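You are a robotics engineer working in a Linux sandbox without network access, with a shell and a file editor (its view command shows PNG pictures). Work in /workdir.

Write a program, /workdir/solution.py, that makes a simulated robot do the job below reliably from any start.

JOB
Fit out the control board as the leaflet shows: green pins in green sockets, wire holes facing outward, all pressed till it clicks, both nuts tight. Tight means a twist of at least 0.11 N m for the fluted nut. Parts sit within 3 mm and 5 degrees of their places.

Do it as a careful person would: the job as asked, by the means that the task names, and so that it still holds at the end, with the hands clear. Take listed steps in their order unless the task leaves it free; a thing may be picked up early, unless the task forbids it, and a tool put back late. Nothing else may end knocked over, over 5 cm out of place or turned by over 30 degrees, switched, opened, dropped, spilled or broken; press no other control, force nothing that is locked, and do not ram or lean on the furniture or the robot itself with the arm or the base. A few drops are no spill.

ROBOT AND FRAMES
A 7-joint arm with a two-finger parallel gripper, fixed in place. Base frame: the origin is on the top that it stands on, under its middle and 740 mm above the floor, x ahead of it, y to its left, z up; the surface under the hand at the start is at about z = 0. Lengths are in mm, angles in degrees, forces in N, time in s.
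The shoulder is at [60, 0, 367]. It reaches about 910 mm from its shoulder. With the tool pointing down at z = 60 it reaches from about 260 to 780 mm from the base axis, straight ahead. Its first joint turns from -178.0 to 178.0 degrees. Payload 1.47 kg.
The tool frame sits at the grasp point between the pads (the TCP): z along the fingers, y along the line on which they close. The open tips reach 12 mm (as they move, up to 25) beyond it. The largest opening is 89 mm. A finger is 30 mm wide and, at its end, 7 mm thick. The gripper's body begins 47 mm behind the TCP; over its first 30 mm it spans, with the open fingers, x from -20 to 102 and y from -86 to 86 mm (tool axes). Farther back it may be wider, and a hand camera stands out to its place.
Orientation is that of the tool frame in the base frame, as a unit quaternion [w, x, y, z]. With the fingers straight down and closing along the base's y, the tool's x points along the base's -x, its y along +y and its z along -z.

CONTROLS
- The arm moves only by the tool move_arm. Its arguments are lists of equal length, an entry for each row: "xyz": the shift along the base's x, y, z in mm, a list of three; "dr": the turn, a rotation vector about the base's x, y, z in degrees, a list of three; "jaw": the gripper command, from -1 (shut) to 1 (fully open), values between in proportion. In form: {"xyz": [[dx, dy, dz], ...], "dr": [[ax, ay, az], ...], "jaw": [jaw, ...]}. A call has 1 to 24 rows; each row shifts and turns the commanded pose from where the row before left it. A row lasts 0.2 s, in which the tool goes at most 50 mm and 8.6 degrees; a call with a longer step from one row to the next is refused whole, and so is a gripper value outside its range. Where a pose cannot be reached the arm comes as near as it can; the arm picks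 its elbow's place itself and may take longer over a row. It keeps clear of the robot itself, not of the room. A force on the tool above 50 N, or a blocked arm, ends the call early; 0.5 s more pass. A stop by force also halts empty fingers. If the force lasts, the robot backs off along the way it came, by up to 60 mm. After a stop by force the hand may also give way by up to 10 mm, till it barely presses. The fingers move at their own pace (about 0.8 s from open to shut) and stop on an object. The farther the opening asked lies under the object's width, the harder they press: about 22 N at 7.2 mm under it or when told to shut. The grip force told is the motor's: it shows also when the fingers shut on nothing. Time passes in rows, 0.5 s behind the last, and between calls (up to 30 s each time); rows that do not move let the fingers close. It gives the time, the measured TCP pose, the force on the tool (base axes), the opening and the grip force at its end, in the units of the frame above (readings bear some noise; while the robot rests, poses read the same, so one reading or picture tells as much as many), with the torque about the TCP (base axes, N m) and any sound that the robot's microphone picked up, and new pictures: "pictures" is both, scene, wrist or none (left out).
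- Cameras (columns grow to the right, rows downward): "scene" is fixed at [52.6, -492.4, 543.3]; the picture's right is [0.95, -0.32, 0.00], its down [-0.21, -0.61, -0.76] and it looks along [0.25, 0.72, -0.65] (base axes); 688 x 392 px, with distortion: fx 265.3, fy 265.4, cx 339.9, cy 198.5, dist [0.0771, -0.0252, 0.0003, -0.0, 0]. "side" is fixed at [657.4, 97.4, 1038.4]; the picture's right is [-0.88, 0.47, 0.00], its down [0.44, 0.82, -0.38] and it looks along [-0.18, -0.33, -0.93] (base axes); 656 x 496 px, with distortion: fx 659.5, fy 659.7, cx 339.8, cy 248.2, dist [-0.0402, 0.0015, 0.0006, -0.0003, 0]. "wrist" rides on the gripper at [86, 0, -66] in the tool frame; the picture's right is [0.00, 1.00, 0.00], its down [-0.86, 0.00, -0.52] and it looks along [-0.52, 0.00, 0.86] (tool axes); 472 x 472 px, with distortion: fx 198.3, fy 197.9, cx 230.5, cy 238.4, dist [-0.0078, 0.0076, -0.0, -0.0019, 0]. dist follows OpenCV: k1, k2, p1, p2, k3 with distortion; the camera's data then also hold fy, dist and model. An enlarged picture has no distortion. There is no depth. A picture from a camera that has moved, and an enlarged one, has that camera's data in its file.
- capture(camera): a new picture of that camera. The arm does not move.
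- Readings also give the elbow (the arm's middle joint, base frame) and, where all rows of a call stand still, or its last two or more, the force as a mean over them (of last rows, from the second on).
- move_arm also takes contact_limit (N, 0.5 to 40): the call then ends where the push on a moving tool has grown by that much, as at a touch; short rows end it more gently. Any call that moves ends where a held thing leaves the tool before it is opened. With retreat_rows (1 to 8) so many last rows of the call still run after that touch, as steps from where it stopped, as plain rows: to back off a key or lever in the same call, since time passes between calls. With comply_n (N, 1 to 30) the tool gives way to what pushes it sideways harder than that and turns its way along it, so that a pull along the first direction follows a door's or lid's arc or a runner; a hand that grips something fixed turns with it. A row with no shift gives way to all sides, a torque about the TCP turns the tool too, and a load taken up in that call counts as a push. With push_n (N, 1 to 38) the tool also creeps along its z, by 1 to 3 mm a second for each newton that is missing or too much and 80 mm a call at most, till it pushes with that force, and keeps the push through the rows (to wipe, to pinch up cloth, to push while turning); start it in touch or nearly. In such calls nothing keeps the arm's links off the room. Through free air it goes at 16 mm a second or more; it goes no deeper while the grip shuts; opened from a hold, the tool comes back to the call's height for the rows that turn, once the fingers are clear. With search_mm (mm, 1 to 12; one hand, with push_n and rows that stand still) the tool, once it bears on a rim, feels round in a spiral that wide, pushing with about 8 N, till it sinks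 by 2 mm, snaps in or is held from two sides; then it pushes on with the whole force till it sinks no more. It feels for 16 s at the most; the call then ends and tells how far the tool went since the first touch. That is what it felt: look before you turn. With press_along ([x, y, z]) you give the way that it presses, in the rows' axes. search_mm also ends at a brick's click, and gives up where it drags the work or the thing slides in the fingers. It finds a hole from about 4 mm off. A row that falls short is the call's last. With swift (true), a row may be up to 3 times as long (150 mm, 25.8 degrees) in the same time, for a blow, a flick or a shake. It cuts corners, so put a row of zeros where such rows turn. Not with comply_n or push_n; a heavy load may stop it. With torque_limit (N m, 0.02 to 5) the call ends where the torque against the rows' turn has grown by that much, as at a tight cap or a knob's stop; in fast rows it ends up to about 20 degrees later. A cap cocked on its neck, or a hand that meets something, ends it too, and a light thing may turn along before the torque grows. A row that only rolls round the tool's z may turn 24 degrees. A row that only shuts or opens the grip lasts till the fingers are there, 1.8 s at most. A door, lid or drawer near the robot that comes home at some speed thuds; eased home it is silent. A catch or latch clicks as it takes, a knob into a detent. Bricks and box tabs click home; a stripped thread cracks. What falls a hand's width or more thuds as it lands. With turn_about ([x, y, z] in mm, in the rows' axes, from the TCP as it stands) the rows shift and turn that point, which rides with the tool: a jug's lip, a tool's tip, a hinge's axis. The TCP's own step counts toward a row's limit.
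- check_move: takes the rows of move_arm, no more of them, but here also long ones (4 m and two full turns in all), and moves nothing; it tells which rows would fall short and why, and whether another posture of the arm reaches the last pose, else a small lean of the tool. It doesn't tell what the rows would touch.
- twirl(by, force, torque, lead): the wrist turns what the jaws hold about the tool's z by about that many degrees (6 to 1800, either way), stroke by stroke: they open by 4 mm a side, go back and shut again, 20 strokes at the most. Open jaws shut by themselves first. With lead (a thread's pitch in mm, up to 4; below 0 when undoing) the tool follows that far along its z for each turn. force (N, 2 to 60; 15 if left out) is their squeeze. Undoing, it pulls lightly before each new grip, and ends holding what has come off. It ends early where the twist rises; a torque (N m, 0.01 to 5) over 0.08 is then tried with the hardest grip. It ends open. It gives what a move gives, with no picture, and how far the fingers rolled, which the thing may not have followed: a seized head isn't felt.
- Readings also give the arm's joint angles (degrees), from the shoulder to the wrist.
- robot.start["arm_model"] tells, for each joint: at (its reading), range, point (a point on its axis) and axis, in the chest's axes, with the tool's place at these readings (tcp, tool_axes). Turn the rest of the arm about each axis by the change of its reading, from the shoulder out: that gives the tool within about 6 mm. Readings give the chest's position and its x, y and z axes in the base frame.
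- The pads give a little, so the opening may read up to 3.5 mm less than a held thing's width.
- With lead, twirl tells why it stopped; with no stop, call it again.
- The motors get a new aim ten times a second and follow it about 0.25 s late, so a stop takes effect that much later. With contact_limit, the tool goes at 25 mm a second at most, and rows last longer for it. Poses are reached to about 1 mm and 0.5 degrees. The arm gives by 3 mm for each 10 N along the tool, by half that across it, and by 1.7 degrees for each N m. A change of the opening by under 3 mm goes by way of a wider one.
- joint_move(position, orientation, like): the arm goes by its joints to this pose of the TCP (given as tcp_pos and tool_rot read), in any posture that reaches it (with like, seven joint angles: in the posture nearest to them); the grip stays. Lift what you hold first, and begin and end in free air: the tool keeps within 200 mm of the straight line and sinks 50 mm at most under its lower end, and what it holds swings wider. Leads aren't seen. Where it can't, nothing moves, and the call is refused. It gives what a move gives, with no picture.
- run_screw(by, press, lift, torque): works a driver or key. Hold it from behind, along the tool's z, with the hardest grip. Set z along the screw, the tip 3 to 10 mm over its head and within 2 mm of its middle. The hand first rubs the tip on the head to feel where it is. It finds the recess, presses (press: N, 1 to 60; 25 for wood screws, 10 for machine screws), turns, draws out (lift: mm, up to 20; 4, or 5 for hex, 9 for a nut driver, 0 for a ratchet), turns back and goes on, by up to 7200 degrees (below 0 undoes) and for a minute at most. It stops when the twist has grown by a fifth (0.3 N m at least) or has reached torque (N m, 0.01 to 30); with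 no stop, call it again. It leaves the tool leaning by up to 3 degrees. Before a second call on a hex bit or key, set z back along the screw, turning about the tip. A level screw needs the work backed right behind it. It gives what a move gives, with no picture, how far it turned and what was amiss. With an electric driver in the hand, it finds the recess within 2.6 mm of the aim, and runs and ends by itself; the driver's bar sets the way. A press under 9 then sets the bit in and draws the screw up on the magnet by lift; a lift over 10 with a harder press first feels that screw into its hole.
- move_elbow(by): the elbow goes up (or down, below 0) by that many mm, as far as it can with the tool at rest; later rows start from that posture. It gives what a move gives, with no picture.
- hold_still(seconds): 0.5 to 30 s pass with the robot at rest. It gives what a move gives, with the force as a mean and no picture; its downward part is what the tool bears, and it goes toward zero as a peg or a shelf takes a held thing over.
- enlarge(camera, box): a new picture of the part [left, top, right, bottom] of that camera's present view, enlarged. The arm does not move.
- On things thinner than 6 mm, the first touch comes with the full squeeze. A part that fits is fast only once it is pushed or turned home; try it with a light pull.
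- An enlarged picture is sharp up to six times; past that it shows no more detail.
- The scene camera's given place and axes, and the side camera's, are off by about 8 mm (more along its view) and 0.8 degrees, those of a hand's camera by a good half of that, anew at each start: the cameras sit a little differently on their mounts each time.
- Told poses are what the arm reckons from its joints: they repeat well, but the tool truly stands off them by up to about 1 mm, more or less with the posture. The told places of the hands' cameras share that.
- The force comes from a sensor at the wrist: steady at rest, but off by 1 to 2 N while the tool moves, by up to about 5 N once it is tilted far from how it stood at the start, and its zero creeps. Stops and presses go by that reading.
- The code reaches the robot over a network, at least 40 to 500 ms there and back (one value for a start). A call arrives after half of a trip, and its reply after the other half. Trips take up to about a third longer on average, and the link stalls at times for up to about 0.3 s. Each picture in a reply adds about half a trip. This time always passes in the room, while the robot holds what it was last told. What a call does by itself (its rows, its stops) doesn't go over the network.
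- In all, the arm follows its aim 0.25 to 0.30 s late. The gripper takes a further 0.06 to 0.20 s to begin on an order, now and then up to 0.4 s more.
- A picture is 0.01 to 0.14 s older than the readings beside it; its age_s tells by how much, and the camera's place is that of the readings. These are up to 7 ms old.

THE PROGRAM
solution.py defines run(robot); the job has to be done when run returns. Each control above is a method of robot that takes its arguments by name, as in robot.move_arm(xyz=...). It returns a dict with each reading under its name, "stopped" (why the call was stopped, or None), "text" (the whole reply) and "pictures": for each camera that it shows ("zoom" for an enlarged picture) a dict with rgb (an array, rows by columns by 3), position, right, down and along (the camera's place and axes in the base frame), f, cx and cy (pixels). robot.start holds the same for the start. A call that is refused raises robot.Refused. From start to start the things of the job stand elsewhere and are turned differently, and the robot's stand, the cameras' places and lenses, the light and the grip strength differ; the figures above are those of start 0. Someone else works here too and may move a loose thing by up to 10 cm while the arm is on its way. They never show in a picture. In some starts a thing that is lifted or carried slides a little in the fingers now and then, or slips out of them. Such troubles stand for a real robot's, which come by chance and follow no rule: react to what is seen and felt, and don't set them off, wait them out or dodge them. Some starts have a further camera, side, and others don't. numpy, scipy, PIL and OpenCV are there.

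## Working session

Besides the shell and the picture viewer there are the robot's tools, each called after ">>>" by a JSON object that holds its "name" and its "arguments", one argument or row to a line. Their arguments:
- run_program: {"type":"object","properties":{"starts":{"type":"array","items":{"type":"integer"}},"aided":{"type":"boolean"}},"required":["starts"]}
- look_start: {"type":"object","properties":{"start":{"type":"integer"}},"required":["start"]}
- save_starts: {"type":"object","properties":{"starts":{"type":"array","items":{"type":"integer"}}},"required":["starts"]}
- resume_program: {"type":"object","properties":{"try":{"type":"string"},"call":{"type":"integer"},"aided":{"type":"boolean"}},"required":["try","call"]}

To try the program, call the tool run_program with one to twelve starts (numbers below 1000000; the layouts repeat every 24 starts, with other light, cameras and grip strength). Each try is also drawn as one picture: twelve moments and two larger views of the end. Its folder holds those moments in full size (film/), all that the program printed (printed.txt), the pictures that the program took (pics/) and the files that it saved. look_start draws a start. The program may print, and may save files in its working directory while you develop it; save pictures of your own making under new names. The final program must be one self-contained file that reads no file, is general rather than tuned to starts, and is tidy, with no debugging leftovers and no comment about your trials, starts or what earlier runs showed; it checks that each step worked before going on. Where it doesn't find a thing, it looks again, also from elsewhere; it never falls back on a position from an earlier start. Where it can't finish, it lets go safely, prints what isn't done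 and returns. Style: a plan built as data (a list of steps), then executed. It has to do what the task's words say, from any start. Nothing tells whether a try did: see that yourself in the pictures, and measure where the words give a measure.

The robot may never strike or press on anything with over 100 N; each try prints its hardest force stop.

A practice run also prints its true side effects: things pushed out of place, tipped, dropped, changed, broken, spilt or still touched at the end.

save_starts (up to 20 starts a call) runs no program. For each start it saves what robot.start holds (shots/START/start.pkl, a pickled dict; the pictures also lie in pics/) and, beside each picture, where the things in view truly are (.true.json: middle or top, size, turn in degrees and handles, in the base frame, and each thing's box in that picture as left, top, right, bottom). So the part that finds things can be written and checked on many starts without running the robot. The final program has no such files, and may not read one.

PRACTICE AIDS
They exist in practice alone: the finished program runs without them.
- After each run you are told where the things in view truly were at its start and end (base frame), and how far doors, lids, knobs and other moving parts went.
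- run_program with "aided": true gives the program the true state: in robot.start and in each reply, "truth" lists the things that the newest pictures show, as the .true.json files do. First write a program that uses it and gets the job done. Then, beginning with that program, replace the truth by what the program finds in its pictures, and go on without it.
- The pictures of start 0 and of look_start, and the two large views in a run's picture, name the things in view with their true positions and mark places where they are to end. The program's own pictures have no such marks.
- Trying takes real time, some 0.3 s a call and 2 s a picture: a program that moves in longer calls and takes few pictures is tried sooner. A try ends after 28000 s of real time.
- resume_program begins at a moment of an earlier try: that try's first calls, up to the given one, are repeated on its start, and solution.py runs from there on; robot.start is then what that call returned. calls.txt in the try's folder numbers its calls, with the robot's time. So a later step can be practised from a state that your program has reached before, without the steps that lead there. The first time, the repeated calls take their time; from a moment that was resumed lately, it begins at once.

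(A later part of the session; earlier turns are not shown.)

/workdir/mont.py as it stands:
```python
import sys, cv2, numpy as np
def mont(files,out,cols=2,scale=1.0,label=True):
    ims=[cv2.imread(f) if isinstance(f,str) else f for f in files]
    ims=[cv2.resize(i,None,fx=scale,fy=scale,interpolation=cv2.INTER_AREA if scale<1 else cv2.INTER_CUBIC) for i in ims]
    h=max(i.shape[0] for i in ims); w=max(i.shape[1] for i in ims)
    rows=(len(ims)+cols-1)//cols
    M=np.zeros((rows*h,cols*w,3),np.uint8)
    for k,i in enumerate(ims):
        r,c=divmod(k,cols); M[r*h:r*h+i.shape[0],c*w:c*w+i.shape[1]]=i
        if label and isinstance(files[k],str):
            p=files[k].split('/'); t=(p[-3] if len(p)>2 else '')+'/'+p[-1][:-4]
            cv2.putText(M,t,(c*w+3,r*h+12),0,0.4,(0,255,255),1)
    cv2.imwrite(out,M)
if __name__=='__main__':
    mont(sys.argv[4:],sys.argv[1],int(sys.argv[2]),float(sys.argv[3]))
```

```bash
cd /workdir && cat src/c_models.py src/g_kinds.py src/l_plan.py src/f_eye.py
```

```text
# ---------------------------------------------------------------- the kit
# Each part has its origin in the middle of its underside and the board's axes when fitted:
# x from the IN socket toward the radio, y toward the power supply.

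BENCH_TOP, BOARD_LEVEL, PCB_TOP, POCKET_TOP, STUD_TOP = 0.5, 0.35, 15.6, 24.6, 61.0
DRIVER_SOCKETS = [(x, -9, 24.1) for x in (-54, -27, 0, 27, 54)]
TERMINAL_SOCKETS = [(x, -60) for x in (-74, -44, -14)]
FUSE_SOCKETS = [(x, -60) for x in (16, 40)]
RADIO_SOCKET = (70, -60, 25.0)
STUDS = [(-80, -9), (80, -9)]
VENT_PITCH = 6.63
PIN_ROWS = (("green", -6.35), ("black", 6.35))


def board_body():
    solids = [slab("mint", 200, 180, 5, 0, 5.8), box("pcb", 0, -33, 183.6, 99.8, PCB_TOP - 1.6, PCB_TOP),
              box("mint", 0, 58.8, 169.2, 51.3, 5.8, 35.2), box("white", 0, 58.8, 169.2, 51.3, 35.2, 35.7)]
    for x, y, top in DRIVER_SOCKETS + [RADIO_SOCKET]:
        solids.append(box("white", x, y, 22.6, 26.6, PCB_TOP, PCB_TOP + 0.02))
        solids += [box(colour, x + row, y, 4.95, 22.5, PCB_TOP, top) for colour, row in PIN_ROWS]
    for colour, (x, y) in zip(("green", "green", "orange"), TERMINAL_SOCKETS):
        solids.append(box(colour, x, y, 15.6, 11.6, PCB_TOP, POCKET_TOP, bore=box(colour, x, y, 11.3, 7.3, PCB_TOP, POCKET_TOP)))
    solids += [box("black", x, y, 6.6, 20.5, PCB_TOP, POCKET_TOP) for x, y in FUSE_SOCKETS]
    solids += [box("black", x, -39, width, 8, PCB_TOP, 16.9) for x, width in ((-60, 12), (-30, 8), (2, 14), (55, 10))]
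    solids += [disc("white", x, 11, 5.9, 20.9, 21.4, 12) for x in (-40.5, -13.5, 13.5, 40.5)]
    solids += [disc("metal", x, y, 5, PCB_TOP, STUD_TOP, 8) for x, y in STUDS]
    solids += [disc("black", -23.05 + VENT_PITCH * i, 45 + 10.4 * j, 4.7, 35.7, 35.72, 8) for i in range(16) for j in range(4)]
    return Body(solids)


def pin_headers():
    solids = []
    for colour, row in PIN_ROWS:
        solids += [box(colour, row, 0, 3.9, 20.2, 6.1, 8.6), box(colour, row, 0, 3.2, 20.4, 10.2, 10.26)]
        solids += [box("yellow", row, 2.54 * (k - 3.5), 0.8, 0.8, 0, 6.1) for k in range(8)]
    return solids


def driver_body(colour):
    fins = [box(colour, 2.65 * k, 0, 0.95, 13.9, 12.3, 22) for k in (-1.5, -0.5, 0.5, 1.5)]
    return Body([box(colour, 0, 0, 16.7, 20.4, 8.6, 10.2), box(colour, 0, 0, 8.9, 13.9, 10.2, 12.3)] + fins + pin_headers())


def radio_body():
    aerial = [box("yellow", 0, y, 8, 0.75, 10.2, 10.25) for y in (6.3, 8.3, 10.3)]
    return Body([box("white", 0, 0, 16.6, 24.9, 8.6, 10.2), box("metal", 0, -3.3, 9, 15.1, 10.2, 13.4)] + aerial + pin_headers())


def terminal_body(colour):
    screws = [disc("metal", x, 1.5, 3.65, 23, 23.2, 12) for x in (-3.8, 3.8)]
    holes = [box("black", x, -5.95, 4.5, 0.2, 12, 18) for x in (-3.8, 3.8)]
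    return Body([box(colour, 0, 0, 15.4, 11.9, 8, 23, bevel=0.6), box(colour, 0, 0, 10.4, 6.4, 0, 8)] + screws + holes)


def fuse_body(colour):
    return Body([box(colour, 0, 0, 5, 18.8, 6.7, 19, bevel=0.45)] + [box("metal", 0, y, 0.7, 5.3, 0, 6.7) for y in (-4.7, 4.7)])


def spacer_body():
    return Body([disc("yellow", 0, 0, 14, 0, 31.6, 24, bore=disc("yellow", 0, 0, 5.5, 0, 31.6, 16))])


def nut_body():
    flutes = [disc("black", 8.76 * np.cos(a), 8.76 * np.sin(a), 4, 0, 11, 10) for a in np.radians(np.arange(0, 360, 36))]
    ring = disc("yellow", 0, 0, 8.5, 11, 11.05, 16, bore=disc("yellow", 0, 0, 5.1, 11, 11.05, 16))
    return Body([disc("black", 0, 0, 19, 0, 11), ring] + flutes)


def fan_body():
    return Body([slab("black", 40, 40, 3, 0, 10), disc("yellow", 0, 0, 18.5, 10, 10.1, 24)])


def bracket_body():
    solids = [slab("lime", 45.8, 45.8, 1, 0, 8, bore=disc("lime", 0, 0, 31.9, 0, 8, 24))]
    for side in (-1, 1):
        solids.append(box("lime", side * 54.5, 0, 69, 17.9, 0, 8, bore=disc("lime", side * 80, 0, 5.7, 0, 8, 12)))
        for other in (-1, 1):
            solids += [box("lime", side * 17.55, other * 21.55, 10.7, 2.7, 8, 13), box("lime", side * 21.55, other * 17.55, 2.7, 10.7, 8, 13)]
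    return Body(solids)


# ---------------------------------------------------------------- the hand

FULL_OPENING = 89.0
TOOL_DOWN = turn(y=180)
CAMERA_PLACE = [86, 0, -66]


def tip_reach(opening):
    """How far the fingertips stand out beyond the TCP."""
    return np.sqrt(55.0 ** 2 - (opening / 2 - 9.4) ** 2) - 30.0


def fingertip_height(tool, opening):
    return apply(tool, list(product((-15, 15), (-opening / 2 - 7, opening / 2 + 7), [tip_reach(opening)])))[:, 2].min()


def fingers_body(opening):
    def plate(width, corner, inner, outer, short):
        arc = np.radians(np.linspace(0, 90, 5))
        end = tip_reach(opening) - short
        outline = [(width / 2 - corner * (1 - np.cos(a)), end - corner * (1 - np.sin(a))) for a in arc] + [(width / 2, end - 38)]
        return [Solid("black", [(sx * x, side * (opening / 2 + y), z) for sx in (-1, 1) for y in (inner, outer) for x, z in outline])
                for side in (-1, 1)]

    return Body(plate(30, 3, 0, 2, 1.4) + plate(32, 4, 2, 6.95, 0) + plate(16.3, 7, 6.95, 13.7, 7.8))


def hand_boxes(width, opening):
    """Boxes (low and high corner, tool frame) round the hand while its fingers go from an opening to a width."""
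    tip, inner, outer = tip_reach(width), width / 2 + 1.2, opening / 2
    halves = [(15.3, inner, outer + 7, -26, tip), (8.2, inner, outer + 13.7, -26, tip - 7.8),
              (12, inner, outer + 20, -45, -10), (12, 0, outer + 36, -50, -24)]
    boxes = [[(-x, min(side * a, side * b), back), (x, max(side * a, side * b), front)]
             for x, a, b, back, front in halves for side in (-1, 1)]
    knuckle = 62 + 0.3 * opening
    boxes += [[(-12, -knuckle, -82), (12, knuckle, -38)], [(-29, -55, -85), (29, 55, -44)], [(-41, -56, -250), (41, 56, -80)],
              [(72, -17, -104), (113, 17, -60)], [(30, -13, -132), (100, 13, -82)], [(-60, -28, -126), (-30, 28, -79)]]
    return np.array(boxes, float)


# ---------------------------------------------------------------- kinds of part, and how they can be held

FINGER_PLAY = 7.0
SIDE_STEPS = np.arange(-20.0, 21.0)

# Two opposite faces: the turn of their normal from the part's y, their distance and their extent,
# the slope of the normal, and the steps in which the hand's pitch about it is tried.
Pinch = namedtuple("Pinch", "angle width breadth bottom top slope stride", defaults=[0, 15])
# The deepest useful pose of the tool in the part's frame, the face's square millimetres in the tool's
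# x and z, and the room that the part itself leaves the hand.
Grip = namedtuple("Grip", "tool width boxes face room")


def room_ahead(tool, boxes, points, floor, steps=SIDE_STEPS, behind=0.0):
    """How far the hand may go along its z (below 0: must draw back), for each step along its x.

    points: x, y, z and the margin to keep from each. behind: so much of the way there must be free too.
    """
    up = tool[2, :3]
    height = (np.where(up > 0, boxes[:, 0], boxes[:, 1]) @ up).min() + tool[2, 3] - floor
    room = (height + steps * up[0]) / max(-up[2], 0.05)
    local = np.c_[apply(inv(tool), points[:, :3]), points[:, 3]]
    x, y, z, margin = local[(np.abs(local[:, :3] - [25, 0, -160]) < [130, 115, 205]).all(1)].T
    for low, high in boxes:
        near = (y + margin > low[1]) & (y - margin < high[1]) & (z + margin > low[2] - behind) & (z - margin < high[2])
        if near.any():
            inside = np.abs(x[near, None] - steps - (low[0] + high[0]) / 2) < (high[0] - low[0]) / 2 + margin[near, None]
            room = np.minimum(room, np.where(inside, (z - margin - high[2])[near, None], np.inf).min(0))
    return room


def with_margin(points, margin):
    return np.c_[points, np.full(len(points), margin)]


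def grips_at(body, pinch):
    across, along = np.arange(0.5 - pinch.breadth / 2, pinch.breadth / 2), np.arange(pinch.top - 0.5, pinch.bottom, -1)
    frame = shift(z=along.mean()) @ turn(z=pinch.angle) @ turn(x=pinch.slope)
    face = apply(frame, [(x, 0, z) for x in across for z in along - along.mean()])
    boxes, grips = hand_boxes(pinch.width, pinch.width + FINGER_PLAY), []
    for pitch in range(-180, 180, pinch.stride):
        tool = frame @ turn(y=pitch) @ TOOL_DOWN
        depths = apply(inv(tool), face)[:, 2]
        tool = tool @ shift(z=min(depths.max() + 4, depths.min() + 18) - tip_reach(pinch.width))
        room = room_ahead(tool, boxes, with_margin(body.outline, 0.7), -1e6)
        grips.append(Grip(tool, pinch.width, boxes, apply(inv(tool), face)[:, ::2], np.minimum(room, 0)))
    return grips


def resting_poses(body, symmetries):
    """The different ways in which a body can lie on the bench, the most upright first."""
    planes = np.unique(ConvexHull(body.points).equations.round(4) + 0.0, axis=0)
    normals, heights = planes[:, :3], -(planes[:, :3] @ body.weight + planes[:, 3])
    nudged = [normals @ turn(*nudge)[:3, :3] for nudge in np.r_[6 * np.eye(3), -6 * np.eye(3)]]
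    steady = np.all([(tilted @ normals.T / heights).argmax(1) == np.arange(len(planes)) for tilted in nudged], axis=0)
    downs = []
    for down in sorted(normals[steady], key=lambda n: (n[2], -abs(n[0]))):
        if all(angle_between(down, alike[:3, :3] @ other) > 17 for other in downs for alike in symmetries):
            downs.append(down)
    poses = []
    for down in downs:
        pose = facing_down(down)
        poses.append(shift(*-apply(pose, body.weight)[:2], BENCH_TOP - apply(pose, body.points)[:, 2].min()) @ pose)
    return poses


def tipped_poses(body, rest):
    """Poses just above the bench from which a body, let go, rocks back into a resting pose."""
    points = apply(rest, body.points)
    for way in ring(0, 1)[::6]:
        edge = (points[points[:, 2] < BENCH_TOP + 0.1] @ way).max()
        angle = 0.55 * heading([apply(rest, body.weight)[2], edge])
        pose = turned_about(edge * way, *angle * np.cross(UP, way)) @ rest
        yield shift(z=BENCH_TOP + 3 - apply(pose, body.points)[:, 2].min()) @ pose


class Kind:
    """A kind of part.

    folds: how often a turn repeats it. lean: how far the hand may lean when fitting it. firm: the mm² that
    the pads should hold then. perches: it is too flat to be taken firmly from the bench, and is first laid on a terminal block.
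    """

    def __init__(self, name, body, colours, pinches, folds=1, lean=30, two_ended=False, firm=26, perches=False):
        self.name, self.body, self.colours, self.lean = name, body, [COLOUR_NAMES.index(c) for c in colours], lean
        self.firm, self.perches = firm, perches
        self.symmetries = [turn(z=360 * k / folds) for k in range(folds)]
        angles = sorted({(360 * k // folds + half) % 360 for k in range(folds) for half in (0, 180)})
        self.grips = [g for pinch in pinches for a in angles for g in grips_at(body, pinch._replace(angle=pinch.angle + a))]
        if two_ended:
            self.symmetries += [alike @ turned_about(body.middle, y=180) for alike in self.symmetries]
        self.rests = resting_poses(body, self.symmetries)


DRIVER_PINCHES = [Pinch(0, 13.9, 9, 10.2, 22), Pinch(90, 8.9, 14, 10.2, 22), Pinch(0, 20.4, 16, 8.2, 10.2), Pinch(90, 16.7, 20, 8.2, 10.2)]
TERMINAL_PINCHES = [Pinch(0, 11.9, 14, 8.5, 22.5), Pinch(90, 15.4, 11, 8.5, 22.5)]
FUSE_PINCHES = [Pinch(0, 18.8, 5, 7, 19, stride=10), Pinch(0, 19, 5, 5, 14, slope=90)] + [Pinch(0, 25, 5, 6, 13, slope=a) for a in (-48, 48)]
AXIS_DRIVER = Kind("axis driver", driver_body("purple"), ["purple"], DRIVER_PINCHES)
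EXTRUDER_DRIVER = Kind("extruder driver", driver_body("red"), ["red"], DRIVER_PINCHES)
GREEN_TERMINAL = Kind("green terminal block", terminal_body("green"), ["green"], TERMINAL_PINCHES)
ORANGE_TERMINAL = Kind("orange terminal block", terminal_body("orange"), ["orange"], TERMINAL_PINCHES)
BLUE_FUSE = Kind("blue fuse", fuse_body("blue"), ["blue"], FUSE_PINCHES, folds=2, firm=35, perches=True)
RED_FUSE = Kind("red fuse", fuse_body("red"), ["red"], FUSE_PINCHES, folds=2, firm=35, perches=True)
RADIO = Kind("radio module", radio_body(), ["white", "metal"], [Pinch(0, 24.9, 16, 8.2, 10.2), Pinch(90, 16.6, 20, 7.2, 10.2)])
SPACER = Kind("spacer", spacer_body(), ["yellow"], [Pinch(0, 14, 5, 0, 31.6)], folds=12, two_ended=True)
BRACKET = Kind("fan bracket", bracket_body(), ["lime"], [Pinch(0, 45.8, 20, 0, 8)], folds=2, lean=15)
NUT = Kind("fluted nut", nut_body(), ["black"], [Pinch(0, 20.7, 6, 0, 11)], folds=10, lean=0)
FAN = Kind("fan", fan_body(), ["black", "yellow"], [Pinch(0, 40, 20, 0, 10)], folds=4, lean=15)


# ---------------------------------------------------------------- the plan

def module(name, kind, socket, put=Fitter.click_on):
    return Step(name, kind, shift(*socket) @ shift(z=-6.1), 6.1, put, Fitter.press_home)


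def plug(name, kind, socket, depth):
    return Step(name, kind, shift(*socket, POCKET_TOP - depth), depth, Fitter.plug_in, Fitter.press_home)


def on_studs(name, kind, place, height, put=Fitter.slip_on, fasten=None):
    return Step(name, kind, shift(*place, height), STUD_TOP - height, put, fasten)


BRACKET_MIDDLE, SPACER_TOP = np.mean(STUDS, axis=0), PCB_TOP + 31.8
BRACKET_TOP = SPACER_TOP + 8
PLAN = [
    module("driver in X", AXIS_DRIVER, DRIVER_SOCKETS[0]),
    module("driver in Y", AXIS_DRIVER, DRIVER_SOCKETS[1]),
    module("driver in Z", AXIS_DRIVER, DRIVER_SOCKETS[2]),
    module("driver in E0", EXTRUDER_DRIVER, DRIVER_SOCKETS[3]),
    module("driver in E1", EXTRUDER_DRIVER, DRIVER_SOCKETS[4]),
    plug("terminal block in IN", GREEN_TERMINAL, TERMINAL_SOCKETS[0], 8),
    plug("terminal block in BED", GREEN_TERMINAL, TERMINAL_SOCKETS[1], 8),
    plug("terminal block in HOT", ORANGE_TERMINAL, TERMINAL_SOCKETS[2], 8),
    plug("fuse in 15A", BLUE_FUSE, FUSE_SOCKETS[0], 6.7),
    plug("fuse in 10A", RED_FUSE, FUSE_SOCKETS[1], 6.7),
    module("radio module", RADIO, RADIO_SOCKET, Fitter.push_on),
    on_studs("first spacer", SPACER, STUDS[0], PCB_TOP),
    on_studs("second spacer", SPACER, STUDS[1], PCB_TOP),
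    on_studs("fan bracket", BRACKET, BRACKET_MIDDLE, SPACER_TOP),
    on_studs("first nut", NUT, STUDS[0], BRACKET_TOP, Fitter.start_thread, Fitter.tighten),
    on_studs("second nut", NUT, STUDS[1], BRACKET_TOP, Fitter.start_thread, Fitter.tighten),
    Step("fan", FAN, shift(*BRACKET_MIDDLE, BRACKET_TOP), 5, Fitter.click_on, Fitter.press_home),
]


def run(robot):
    fitter = Fitter(robot)
    try:
        fitter.scout.survey([step.kind for step in PLAN])
        fitter.work_through(PLAN)
    except (Trouble, Defeat) as trouble:
        print(f"Stopped: {trouble}.")
    fitter.withdraw()
    undone = [step.name for step in fitter.still_to_do(PLAN)]
    print("Not done: " + ", ".join(undone) if undone else "The board is fitted out.")
# ---------------------------------------------------------------- the hand camera

BOARD = board_body()


def sight_board(pose, view, leeway, others, slack):
    """Fits the board, and makes sure that the fit is not off by one vent of the power supply."""
    best = sight(BOARD, levelled(pose, BOARD_LEVEL), view, leeway, others, slack)
    for rival in [best.pose @ shift(x=side * VENT_PITCH) for side in (-1, 1)]:
        if agreement(BOARD, rival, view, others)[0] > best.agreement:
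            best = max(best, sight(BOARD, rival, view, leeway, others), key=Sighting.merit)
    return best


class Eye:
    """The hand camera, with the error of its mount as far as that has been measured."""

    def __init__(self, robot, arm):
        self.robot, self.arm, self.lens = robot, arm, robot.start["pictures"]["wrist"]
        self.mount, self.error, self.bench = inv(arm.pose) @ pose_of_camera(self.lens), np.eye(4), BENCH
        self.width = len(self.lens["rgb"])

    def camera(self, tool):
        return tool @ self.mount @ self.error

    def enlarge(self, centre, half):
        half = np.clip(half, self.width / 12, self.width / 2 - 1)
        centre = np.clip(centre, half, self.width - half)
        reply = self.robot.enlarge(camera="wrist", box=np.r_[centre - half, centre + half].tolist())
        picture = reply["pictures"]["zoom"]
        self.arm.pose = pose_of_camera(picture) @ inv(self.mount)
        return View(picture, pose_of_camera(picture) @ self.error, self.bench)

    def whole_view(self):
        return self.enlarge(np.full(2, self.width / 2), self.width)

    def hand_mask(self, view):
        mask = np.zeros(view.size[::-1], np.uint8)
        for low, high in hand_boxes(self.arm.opening - 4, self.arm.opening + 4)[:-4]:
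            corners = view.project(apply(self.arm.pose, list(product(*zip(low, high)))))
            cv2.fillConvexPoly(mask, cv2.convexHull(corners.astype(np.int32)), 1)
        return cv2.dilate(mask, np.ones((15, 15))) > 0

    def look(self, point, radius):
        """An enlarged picture of what lies within a radius of a point."""
        x, y, depth = apply(inv(self.camera(self.arm.pose)), point)
        scale = self.lens["f"] / max(depth, 20.0)
        return self.enlarge(np.array([self.lens["cx"] + scale * x, self.lens["cy"] + scale * y]), scale * radius)


def solve_mount(sightings, board):
    """The camera's error and the board's pose that best explain sightings of the board and of the fingers.

    A sighting holds the camera as told, the camera as used, the body, its fit, and its pose if that is known.
    """
    def misfits(unknowns):
        terms = [unknowns / [6, 6, 8, 0.6, 0.6, 0.6, 30, 30, 0.7, 0.1, 0.1, 10]]
        for told, used, body, fit, known in sightings:
            due = used @ inv(told @ motion(unknowns[:6])) @ (board @ motion(unknowns[6:]) if known is None else known)
            misfit = np.r_[apply(due, body.middle) - apply(fit.pose, body.middle), six_of(due @ inv(fit.pose))[3:]]
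            play = np.repeat([0.35, 0.08] if known is None else [0.15, 0.2], 3)
            spread = inv(fit.information + 1e-6 * np.eye(6)) + np.diag(play ** 2)
            terms.append(np.linalg.solve(np.linalg.cholesky(spread), misfit))
        return np.concatenate(terms)

    best = least_squares(misfits, np.zeros(12), loss="soft_l1").x
    return motion(best[:6]), board @ motion(best[6:])
```

```bash
cd /workdir && cat shim.py lg.py t_steps.py rp.py; ls; ls runs/029_start28 | head; ls runs/029_start28 | wc -l
```

```text
# ---- dev shim
import pickle as _pk, time as _tm, os as _os, traceback as _tb
np.set_printoptions(suppress=True,linewidth=200,precision=2)
_T0=_tm.time(); _CAP=3000
_log=open('log.txt','w'); _n=[0]; _S={'calls':0}
def log(*a): print(f"[{_S['calls']}]",*a,file=_log,flush=True)
def _overlay(view,scene,name):
    rgb=np.clip((view.image-0.05)*view.bench,0,255); im=(255*(rgb[:,:,::-1]/255.)**0.75).astype(np.uint8).copy()
    b,p=scene[0]; e=visible_edges(b,p,list(scene[1:]),view,step=4)
    for u in e.pixels: cv2.circle(im,tuple(np.round(u).astype(int).tolist()),0,(0,255,255),-1)
    cv2.imwrite(f'v{_S["calls"]:04d}_{name}.jpg',im)
def _name(body):
    for k,v in globals().items():
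        if isinstance(v,Kind) and v.body is body: return k
    return 'BOARD' if body is BOARD else 'FINGERS'
_sight=sight; _search=search
def sight(body,pose,view,leeway,others=(),*a,**k):
    s=_sight(body,pose,view,leeway,others,*a,**k); _S['view']=view
    if not _S.get('in'):
        import sys; fr=sys._getframe(1); me=fr.f_locals.get('self'); arm=getattr(me,'arm',None)
        with open('sights.pkl','ab') as fh: _pk.dump(dict(call=_S['calls'],who=fr.f_code.co_name,name=_name(body),prior=pose,pose=s.pose,q=s.quality,a=s.agreement,leeway=leeway,camera=view.camera,bench=view.bench,tool=arm and arm.pose,opening=arm and arm.opening),fh)
        log('  sight',_name(body),'d',apply(s.pose,body.middle)-apply(pose,body.middle),six_of(s.pose@inv(pose))[3:],'q %.2f a %.2f'%s[1:3]); _overlay(view,[(body,s.pose)]+list(others),_name(body))
    return s
def search(body,rests,view,near,within,others=(),*a,**k):
    _S['in']=1; t=_tm.time(); s=_search(body,rests,view,near,within,others,*a,**k); _S['in']=0
    log('  search',_name(body),len(rests),'at',apply(s.pose,body.middle),'yaw %.0f tilt %.0f'%(heading(s.pose[:,0]),angle_between(s.pose[:3,2],UP)),'q %.2f a %.2f'%s[1:3],'%.1fs'%(_tm.time()-t)); _overlay(view,[(body,s.pose)]+list(others),'s_'+_name(body))
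    return s
_sa=search_askew
def search_askew(body,view,near,within,scene):
    _S['in']=1; t=_tm.time(); s=_sa(body,view,near,within,scene); _S['in']=0; m=apply(s.pose,body.middle)
    log('  askew',_name(body),'at',m,'tilt %.0f'%angle_between(s.pose[:3,2],UP),'q %.2f a %.2f'%s[1:3],'%.1fs'%(_tm.time()-t),_truth(m)); _overlay(view,[(body,s.pose)]+list(scene),'a_'+_name(body))
    _pk.dump(dict(name=_name(body),near=near,within=within,scene=[(_name(b),p) for b,p in scene],camera=view.camera,bench=view.bench,truth=_S.get('truth')),open(f'a{_S["calls"]:04d}.pkl','wb'))
    return s
_slide_of=slide_of
def slide_of(marks,view,tool):
    t=_tm.time(); m,g=_slide_of(marks,view,tool); c=marks.points.mean(0)
    log('  slide',apply(m,c)-c,'pitch %.1f gain %.3f n %d %.1fs'%(six_of(m)[4],g,len(marks.points),_tm.time()-t))
    rgb=np.clip((view.image-0.05)*view.bench,0,255); im=(255*(rgb[:,:,::-1]/255.)**0.75).astype(np.uint8).copy()
    for u in view.project(apply(tool,marks.points)): cv2.circle(im,tuple(np.round(u).astype(int).tolist()),0,(0,255,255),-1)
    for u in view.project(apply(tool@m,marks.points)): cv2.circle(im,tuple(np.round(u).astype(int).tolist()),0,(255,0,255),-1)
    cv2.imwrite(f'v{_S["calls"]:04d}_slide.jpg',im)
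    _pk.dump(dict(points=marks.points,normals=marks.normals,camera=view.camera,f=view.f,centre=view.centre,bench=view.bench,tool=tool,truth=_S.get('truth')),open(f's{_S["calls"]:04d}.pkl','wb'))
    return m,g
class _Robot:
    def __init__(s,r): s.r=r; s.start=r.start; s.Refused=r.Refused
    def __getattr__(s,n):
        def f(**k):
            _S['calls']+=1
            if _tm.time()-_T0>_CAP and not _S.get('over'): _S['over']=1; raise Defeat('DEV TIME CAP')
            try: r=getattr(s.r,n)(**k)
            except s.Refused as e: log(n,'REFUSED',str(e)[:200]); raise
            if 'truth' in r and n=='enlarge': _S['truth']=r['truth']
            if n=='enlarge' and not _S.get('k'): _S['k']=1; log('enlarge keys',list(r))
            if n=='enlarge' and any(w in r['text'] for w in ('heard','snap','thud')): log('enlarge HEARD',r['text'][:300])
            if n!='enlarge':
                o={a:b for a,b in k.items() if a not in('xyz','dr','jaw','position','orientation','like')}
                extra={a:b for a,b in r.items() if a not in s.start and a not in('truth','mean force','stops so far') and not a.startswith('stopped') and not a.startswith('joints allow')}
                log(n,len(k.get('xyz',[])) or '',o or '','t',r['time'],r['tcp_pos'],'F',r['contact_force'],'w',r['gripper_width'],r['gripper_force'],'j',(str(np.round(r['joint angles']).astype(int))+(' DEV %.0f'%np.abs(np.array(r['joint angles'])-k['like']).max() if np.abs(np.array(r['joint angles'])-k['like']).max()>25 else '')) if n=='joint_move' else '',(r['stopped'] or '').replace('the force on the tool changed by as much as was asked','TOUCH').split('; the commanded')[0][:140],extra or '','')
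            return r
        return f
def _trace(cls,name,fmt):
    f=getattr(cls,name)
    def g(s,*a,**k):
        t=_tm.time()
        try: r=f(s,*a,**k)
        except Trouble as e: log('!!',name,'TROUBLE',e); raise
        log('--',name,fmt(s,a,r),'%.0fs'%(_tm.time()-t)); return r
    setattr(cls,name,g)
def _truth(p):
    T=_S.get('truth')
    if not T: return ''
    L=T if isinstance(T,list) else T.get('things',[])
    if not L: return ''
    t=min(L,key=lambda t:norm(np.array(t['centre'])-p)); return f"TRUE {t['name']} d {np.array(t['centre'])-p} yaw {t['yaw']} tilt {t['tilt']}"
if 'Fitter' in globals():
    _ln=lambda T:'%.0f'%angle_between(T[:3,2],-UP)
    _hp=lambda s:apply(s.arm.pose@s.hold.pose,s.hold.body.middle)
    _trace(Fitter,'choose',lambda s,a,r:f"{a[0].name}: at {r[0].middle()} lean {_ln(r[0].pose@r[1].tool)}/{r[1].goal and _ln(r[1].goal.pose@r[1].tool)} w {r[1].width:.1f} cost {r[1].cost:.1f} {'ROUGH' if r[1].goal is None else ('STAGE' if r[1].goal.pose is r[1].goal.rest else 'TIP') if r[1].goal.onward else ''}")
    _trace(Hand,'close_on',lambda s,a,r:f"vs plan {six_of(s.hold.pose@a[1].tool)} marks {len(s.hold.marks.points)} z {a[0].pose[2,3]:.1f} {_truth(_hp(s))}")
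    _trace(Hand,'check_hold',lambda s,a,r:f"{'SLID '+str(apply(s.hold.pose,s.hold.body.middle)-apply(s.hold.taken,s.hold.body.middle))+str(six_of(s.hold.pose@inv(s.hold.taken))[3:]) if r else ''} {_truth(_hp(s))}")
    def _flip(s,a,r):
        t=a[0]
        if len(t.kind.symmetries)>1: return _truth(t.middle())
        _S['in']=1; m=[sight(t.kind.body,t.pose@turn(z=y),_S['view'],AT_REST,s.scene(t),2) for y in (0,180)]; _S['in']=0
        return 'flip q %.2f/%.2f a %.2f/%.2f'%(m[0][1],m[1][1],m[0][2],m[1][2])+' yaw %.0f '%heading(t.pose[:,0])+_truth(t.middle())
    _trace(Hand,'look_again',_flip)
    _trace(Fitter,'line_up',lambda s,a,r:f"home {r:.1f}")
    _trace(Hand,'set_down',lambda s,a,r:"")
    _trace(Fitter,'standing_in',lambda s,a,r:f"{r is not None}")
    _trace(Hand,'lay_aside',lambda s,a,r:"")
    _trace(Hand,'drag_clear',lambda s,a,r:f"{a[0].middle()}")
    _trace(Scout,'leads',lambda s,a,r:f"{a[0].name} {[x.round() for x in r]}")
    _trace(Scout,'examine',lambda s,a,r:f"{r} {_truth(a[1])}")
    def _hs(s,a,r):
        st,t=a; out=f"{r:.1f}"
        if len(st.kind.symmetries)==1:
            _S['in']=1; m=[sight(st.kind.body,s.room.board@st.seat@turn(z=y),_S['view'],[0.3,0.3,2,1,1,3],s.scene(t)) for y in (0,180)]; _S['in']=0
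            out+=' flip q %.2f/%.2f a %.2f/%.2f'%(m[0][1],m[1][1],m[0][2],m[1][2])
        return out+' '+_truth(apply(s.room.board@st.seat,st.kind.body.middle))
    _trace(Fitter,'height_seen',_hs)
    _trace(Fitter,'recover',lambda s,a,r:"")
    _trace(Scout,'seek',lambda s,a,r:f'{a[0].name} {r}')
    _trace(Scout,'survey',lambda s,a,r:f"{len(s.room.loose)} parts, err {six_of(s.eye.error)}")
    _trace(Fitter,'attempt',lambda s,a,r:"DONE "+a[0].name)
    _way=Scout.way_to
    def _wt(s,goal,joints,load):
        r=_way(s,goal,joints,load)
        if r is None:
            log('NO WAY from',s.arm.joints,'to',joints); room=s.room
            _pk.dump(dict(goal=goal,joints=joints,load=load,at=s.arm.joints,pose=s.arm.pose,opening=s.arm.opening,board=room.board,loose=[(_name(t.kind.body),t.pose) for t in room.loose],fitted=[x.name for x in room.fitted]),open(f'noway{_S["calls"]}.pkl','wb'))
        return r
    Scout.way_to=_wt
    _survey=Scout.survey
    def _sv(s,kinds):
        _survey(s,kinds); room=s.room
        _pk.dump(dict(error=s.eye.error,bench=s.eye.bench,board=room.board,loose=[(_name(t.kind.body),t.pose) for t in room.loose],tall=room.tall,clutter=room.clutter,bare=room.bare,bearing=s.bearing,start={k:v for k,v in s.arm.robot.start.items() if k!='pictures'}),open('world.pkl','wb'))
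    Scout.survey=_sv
if 'run' in globals():
    _run=run
    def run(robot):
        t=_tm.time()
        try: _run(_Robot(robot))
        finally: print('real %.0f s'%(_tm.time()-t))
import sys,re
L=open(f'runs/{sys.argv[1]}/log.txt').read().split('\n'); a,b=int(sys.argv[2]),int(sys.argv[3]); brief=len(sys.argv)>4
n=0
for l in L:
    m=re.match(r'\[(\d+)\]',l)
    if m: n=int(m[1])
    if a<=n<=b:
        if re.search(r"move_arm (1 |2 \{'contact_limit': 4\}) ?t .* j\s*$",l) and (brief or 'contact' in l): continue
        if brief and re.search(r"(move_arm|joint_move) .* j\s*(\[.*\])?\s*$",l): continue
        l=re.sub(r"\{'contact_limit': ([\d.]+)\}",r"c\1",l).replace('move_arm','m').replace('joint_move','J').replace(', ',' ')
        print(re.sub(r' +',' ',l)[:int(__import__('os').environ.get('W',170))])
def _load(fitter,robot):
    import glob
    for f in glob.glob('/workdir/data/world*.pkl'):
        w=_pk.load(open(f,'rb'))
        if np.allclose(w['start']['tcp_pos'],robot.start['tcp_pos'],atol=.3) and np.allclose(w['start']['joint angles'],robot.start['joint angles'],atol=.3): break
    else: raise SystemExit('no world')
    room=fitter.room; room.board=w['board']; room.tall=w['tall']; room.tall_tree=KDTree(room.tall); room.clutter=w['clutter']; room.bare=w['bare']
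    room.loose=[Thing(globals()[n],p) for n,p in w['loose']]
    for t in room.loose:
        if t.kind is SPACER: room.clutter=room.clutter[norm((room.clutter-t.middle())[:,:2],axis=1)>40]
    fitter.eye.error=w['error']; fitter.eye.bench=w['bench']; fitter.scout.bearing=w['bearing']
    fitter.arm.move(shift(z=max(0.0, 380 - fitter.arm.pose[2, 3])) @ fitter.arm.pose)
    T=fitter.scout.station(w['bearing']+30,OUTWARD); fitter.arm.swing(room.posture(T),T)
def run(robot):
    robot=_Robot(robot); t=_tm.time(); fitter=Fitter(robot); _load(fitter,robot)
    try:
        fitter.work_through([PLAN[k] for k in eval(open('/workdir/steps.txt').read())])
    except (Trouble,Defeat) as e: print('NOT DONE',e)
    fitter.withdraw()
    print('real %.0f'%(_tm.time()-t))
"""replay helpers"""
import pickle,json,glob,os,re,numpy as np,cv2
from mont import mont
for _f in sorted(os.listdir('/workdir/src')):
    if _f.endswith('.py'): exec(compile(open('/workdir/src/'+_f).read(),_f,'exec'))
np.set_printoptions(suppress=True,linewidth=200,precision=2)
KINDS={k:v for k,v in list(globals().items()) if isinstance(v,Kind)}
def sights(run):
    f=open(f'/workdir/runs/{run}/sights.pkl','rb'); L=[]
    while True:
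        try: L.append(pickle.load(f))
        except EOFError: return L
@cache
def zooms(run):
    files=sorted(glob.glob(f'/workdir/runs/{run}/pics/*_zoom.json'),key=lambda p:int(os.path.basename(p).split('_')[0]))
    logged={int(m[1]) for l in open(f'/workdir/runs/{run}/log.txt') for m in [re.match(r'\[(\d+)\] (move_arm|joint_move|twirl|hold_still)',l)] if m}
    calls=[n for n in range(1,5000) if n not in logged]
    return dict(zip(calls,files))
def view_of(run,call,camera,bench):
    p=zooms(run)[call][:-5]
    pic=json.load(open(p+'.json')); pic['rgb']=cv2.imread(p+'.png')[:,:,::-1]
    return View(pic,camera,bench)
def ov(view,scene,which=(0,),S=1):
    rgb=np.clip((view.image-0.05)*view.bench,0,255); im=(255*(rgb[:,:,::-1]/255.)**0.75).astype(np.uint8).copy()
    if S!=1: im=cv2.resize(im,None,fx=S,fy=S,interpolation=cv2.INTER_CUBIC)
    for k in which:
        b,p=scene[k]; e=visible_edges(b,p,[s for i,s in enumerate(scene) if i!=k],view,step=4)
        for u in e.pixels: cv2.circle(im,tuple(np.round((u+0.5)*S-0.5).astype(int).tolist()),0,(0,255,255),-1)
    return im
__pycache__
ba.py
build.py
collect.py
data
dev.py
e1.py
e2.py
e3.py
e4.py
ed.py
lg.py
lib.py
log.txt
m.jpg
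m.png
mech.py
mont.py
o1.txt
o2.txt
ortho.py
pics
pm.py
rp.py
runs
shim.py
shots
solution.py
src
start0
steps.txt
t_a.py
t_ask.py
t_b.py
t_board.py
t_board2.py
t_br.py
t_cal.py
t_col.py
t_err.py
t_find.py
t_ins.py
t_k.py
t_load.py
t_map.py
t_marks.py
t_plan.py
t_rest.py
t_rough.py
t_seat.py
t_slide.py
t_stat.py
t_steps.py
t_stereo.py
t_survey.py
t_sv.py
t_walls.py
t_world.py
t_x.py
t_y.py
tmp
a0595.pkl
a0599.pkl
a0737.pkl
a0741.pkl
a1001.pkl
a1005.pkl
calls.txt
film
film.png
log.txt
626
```

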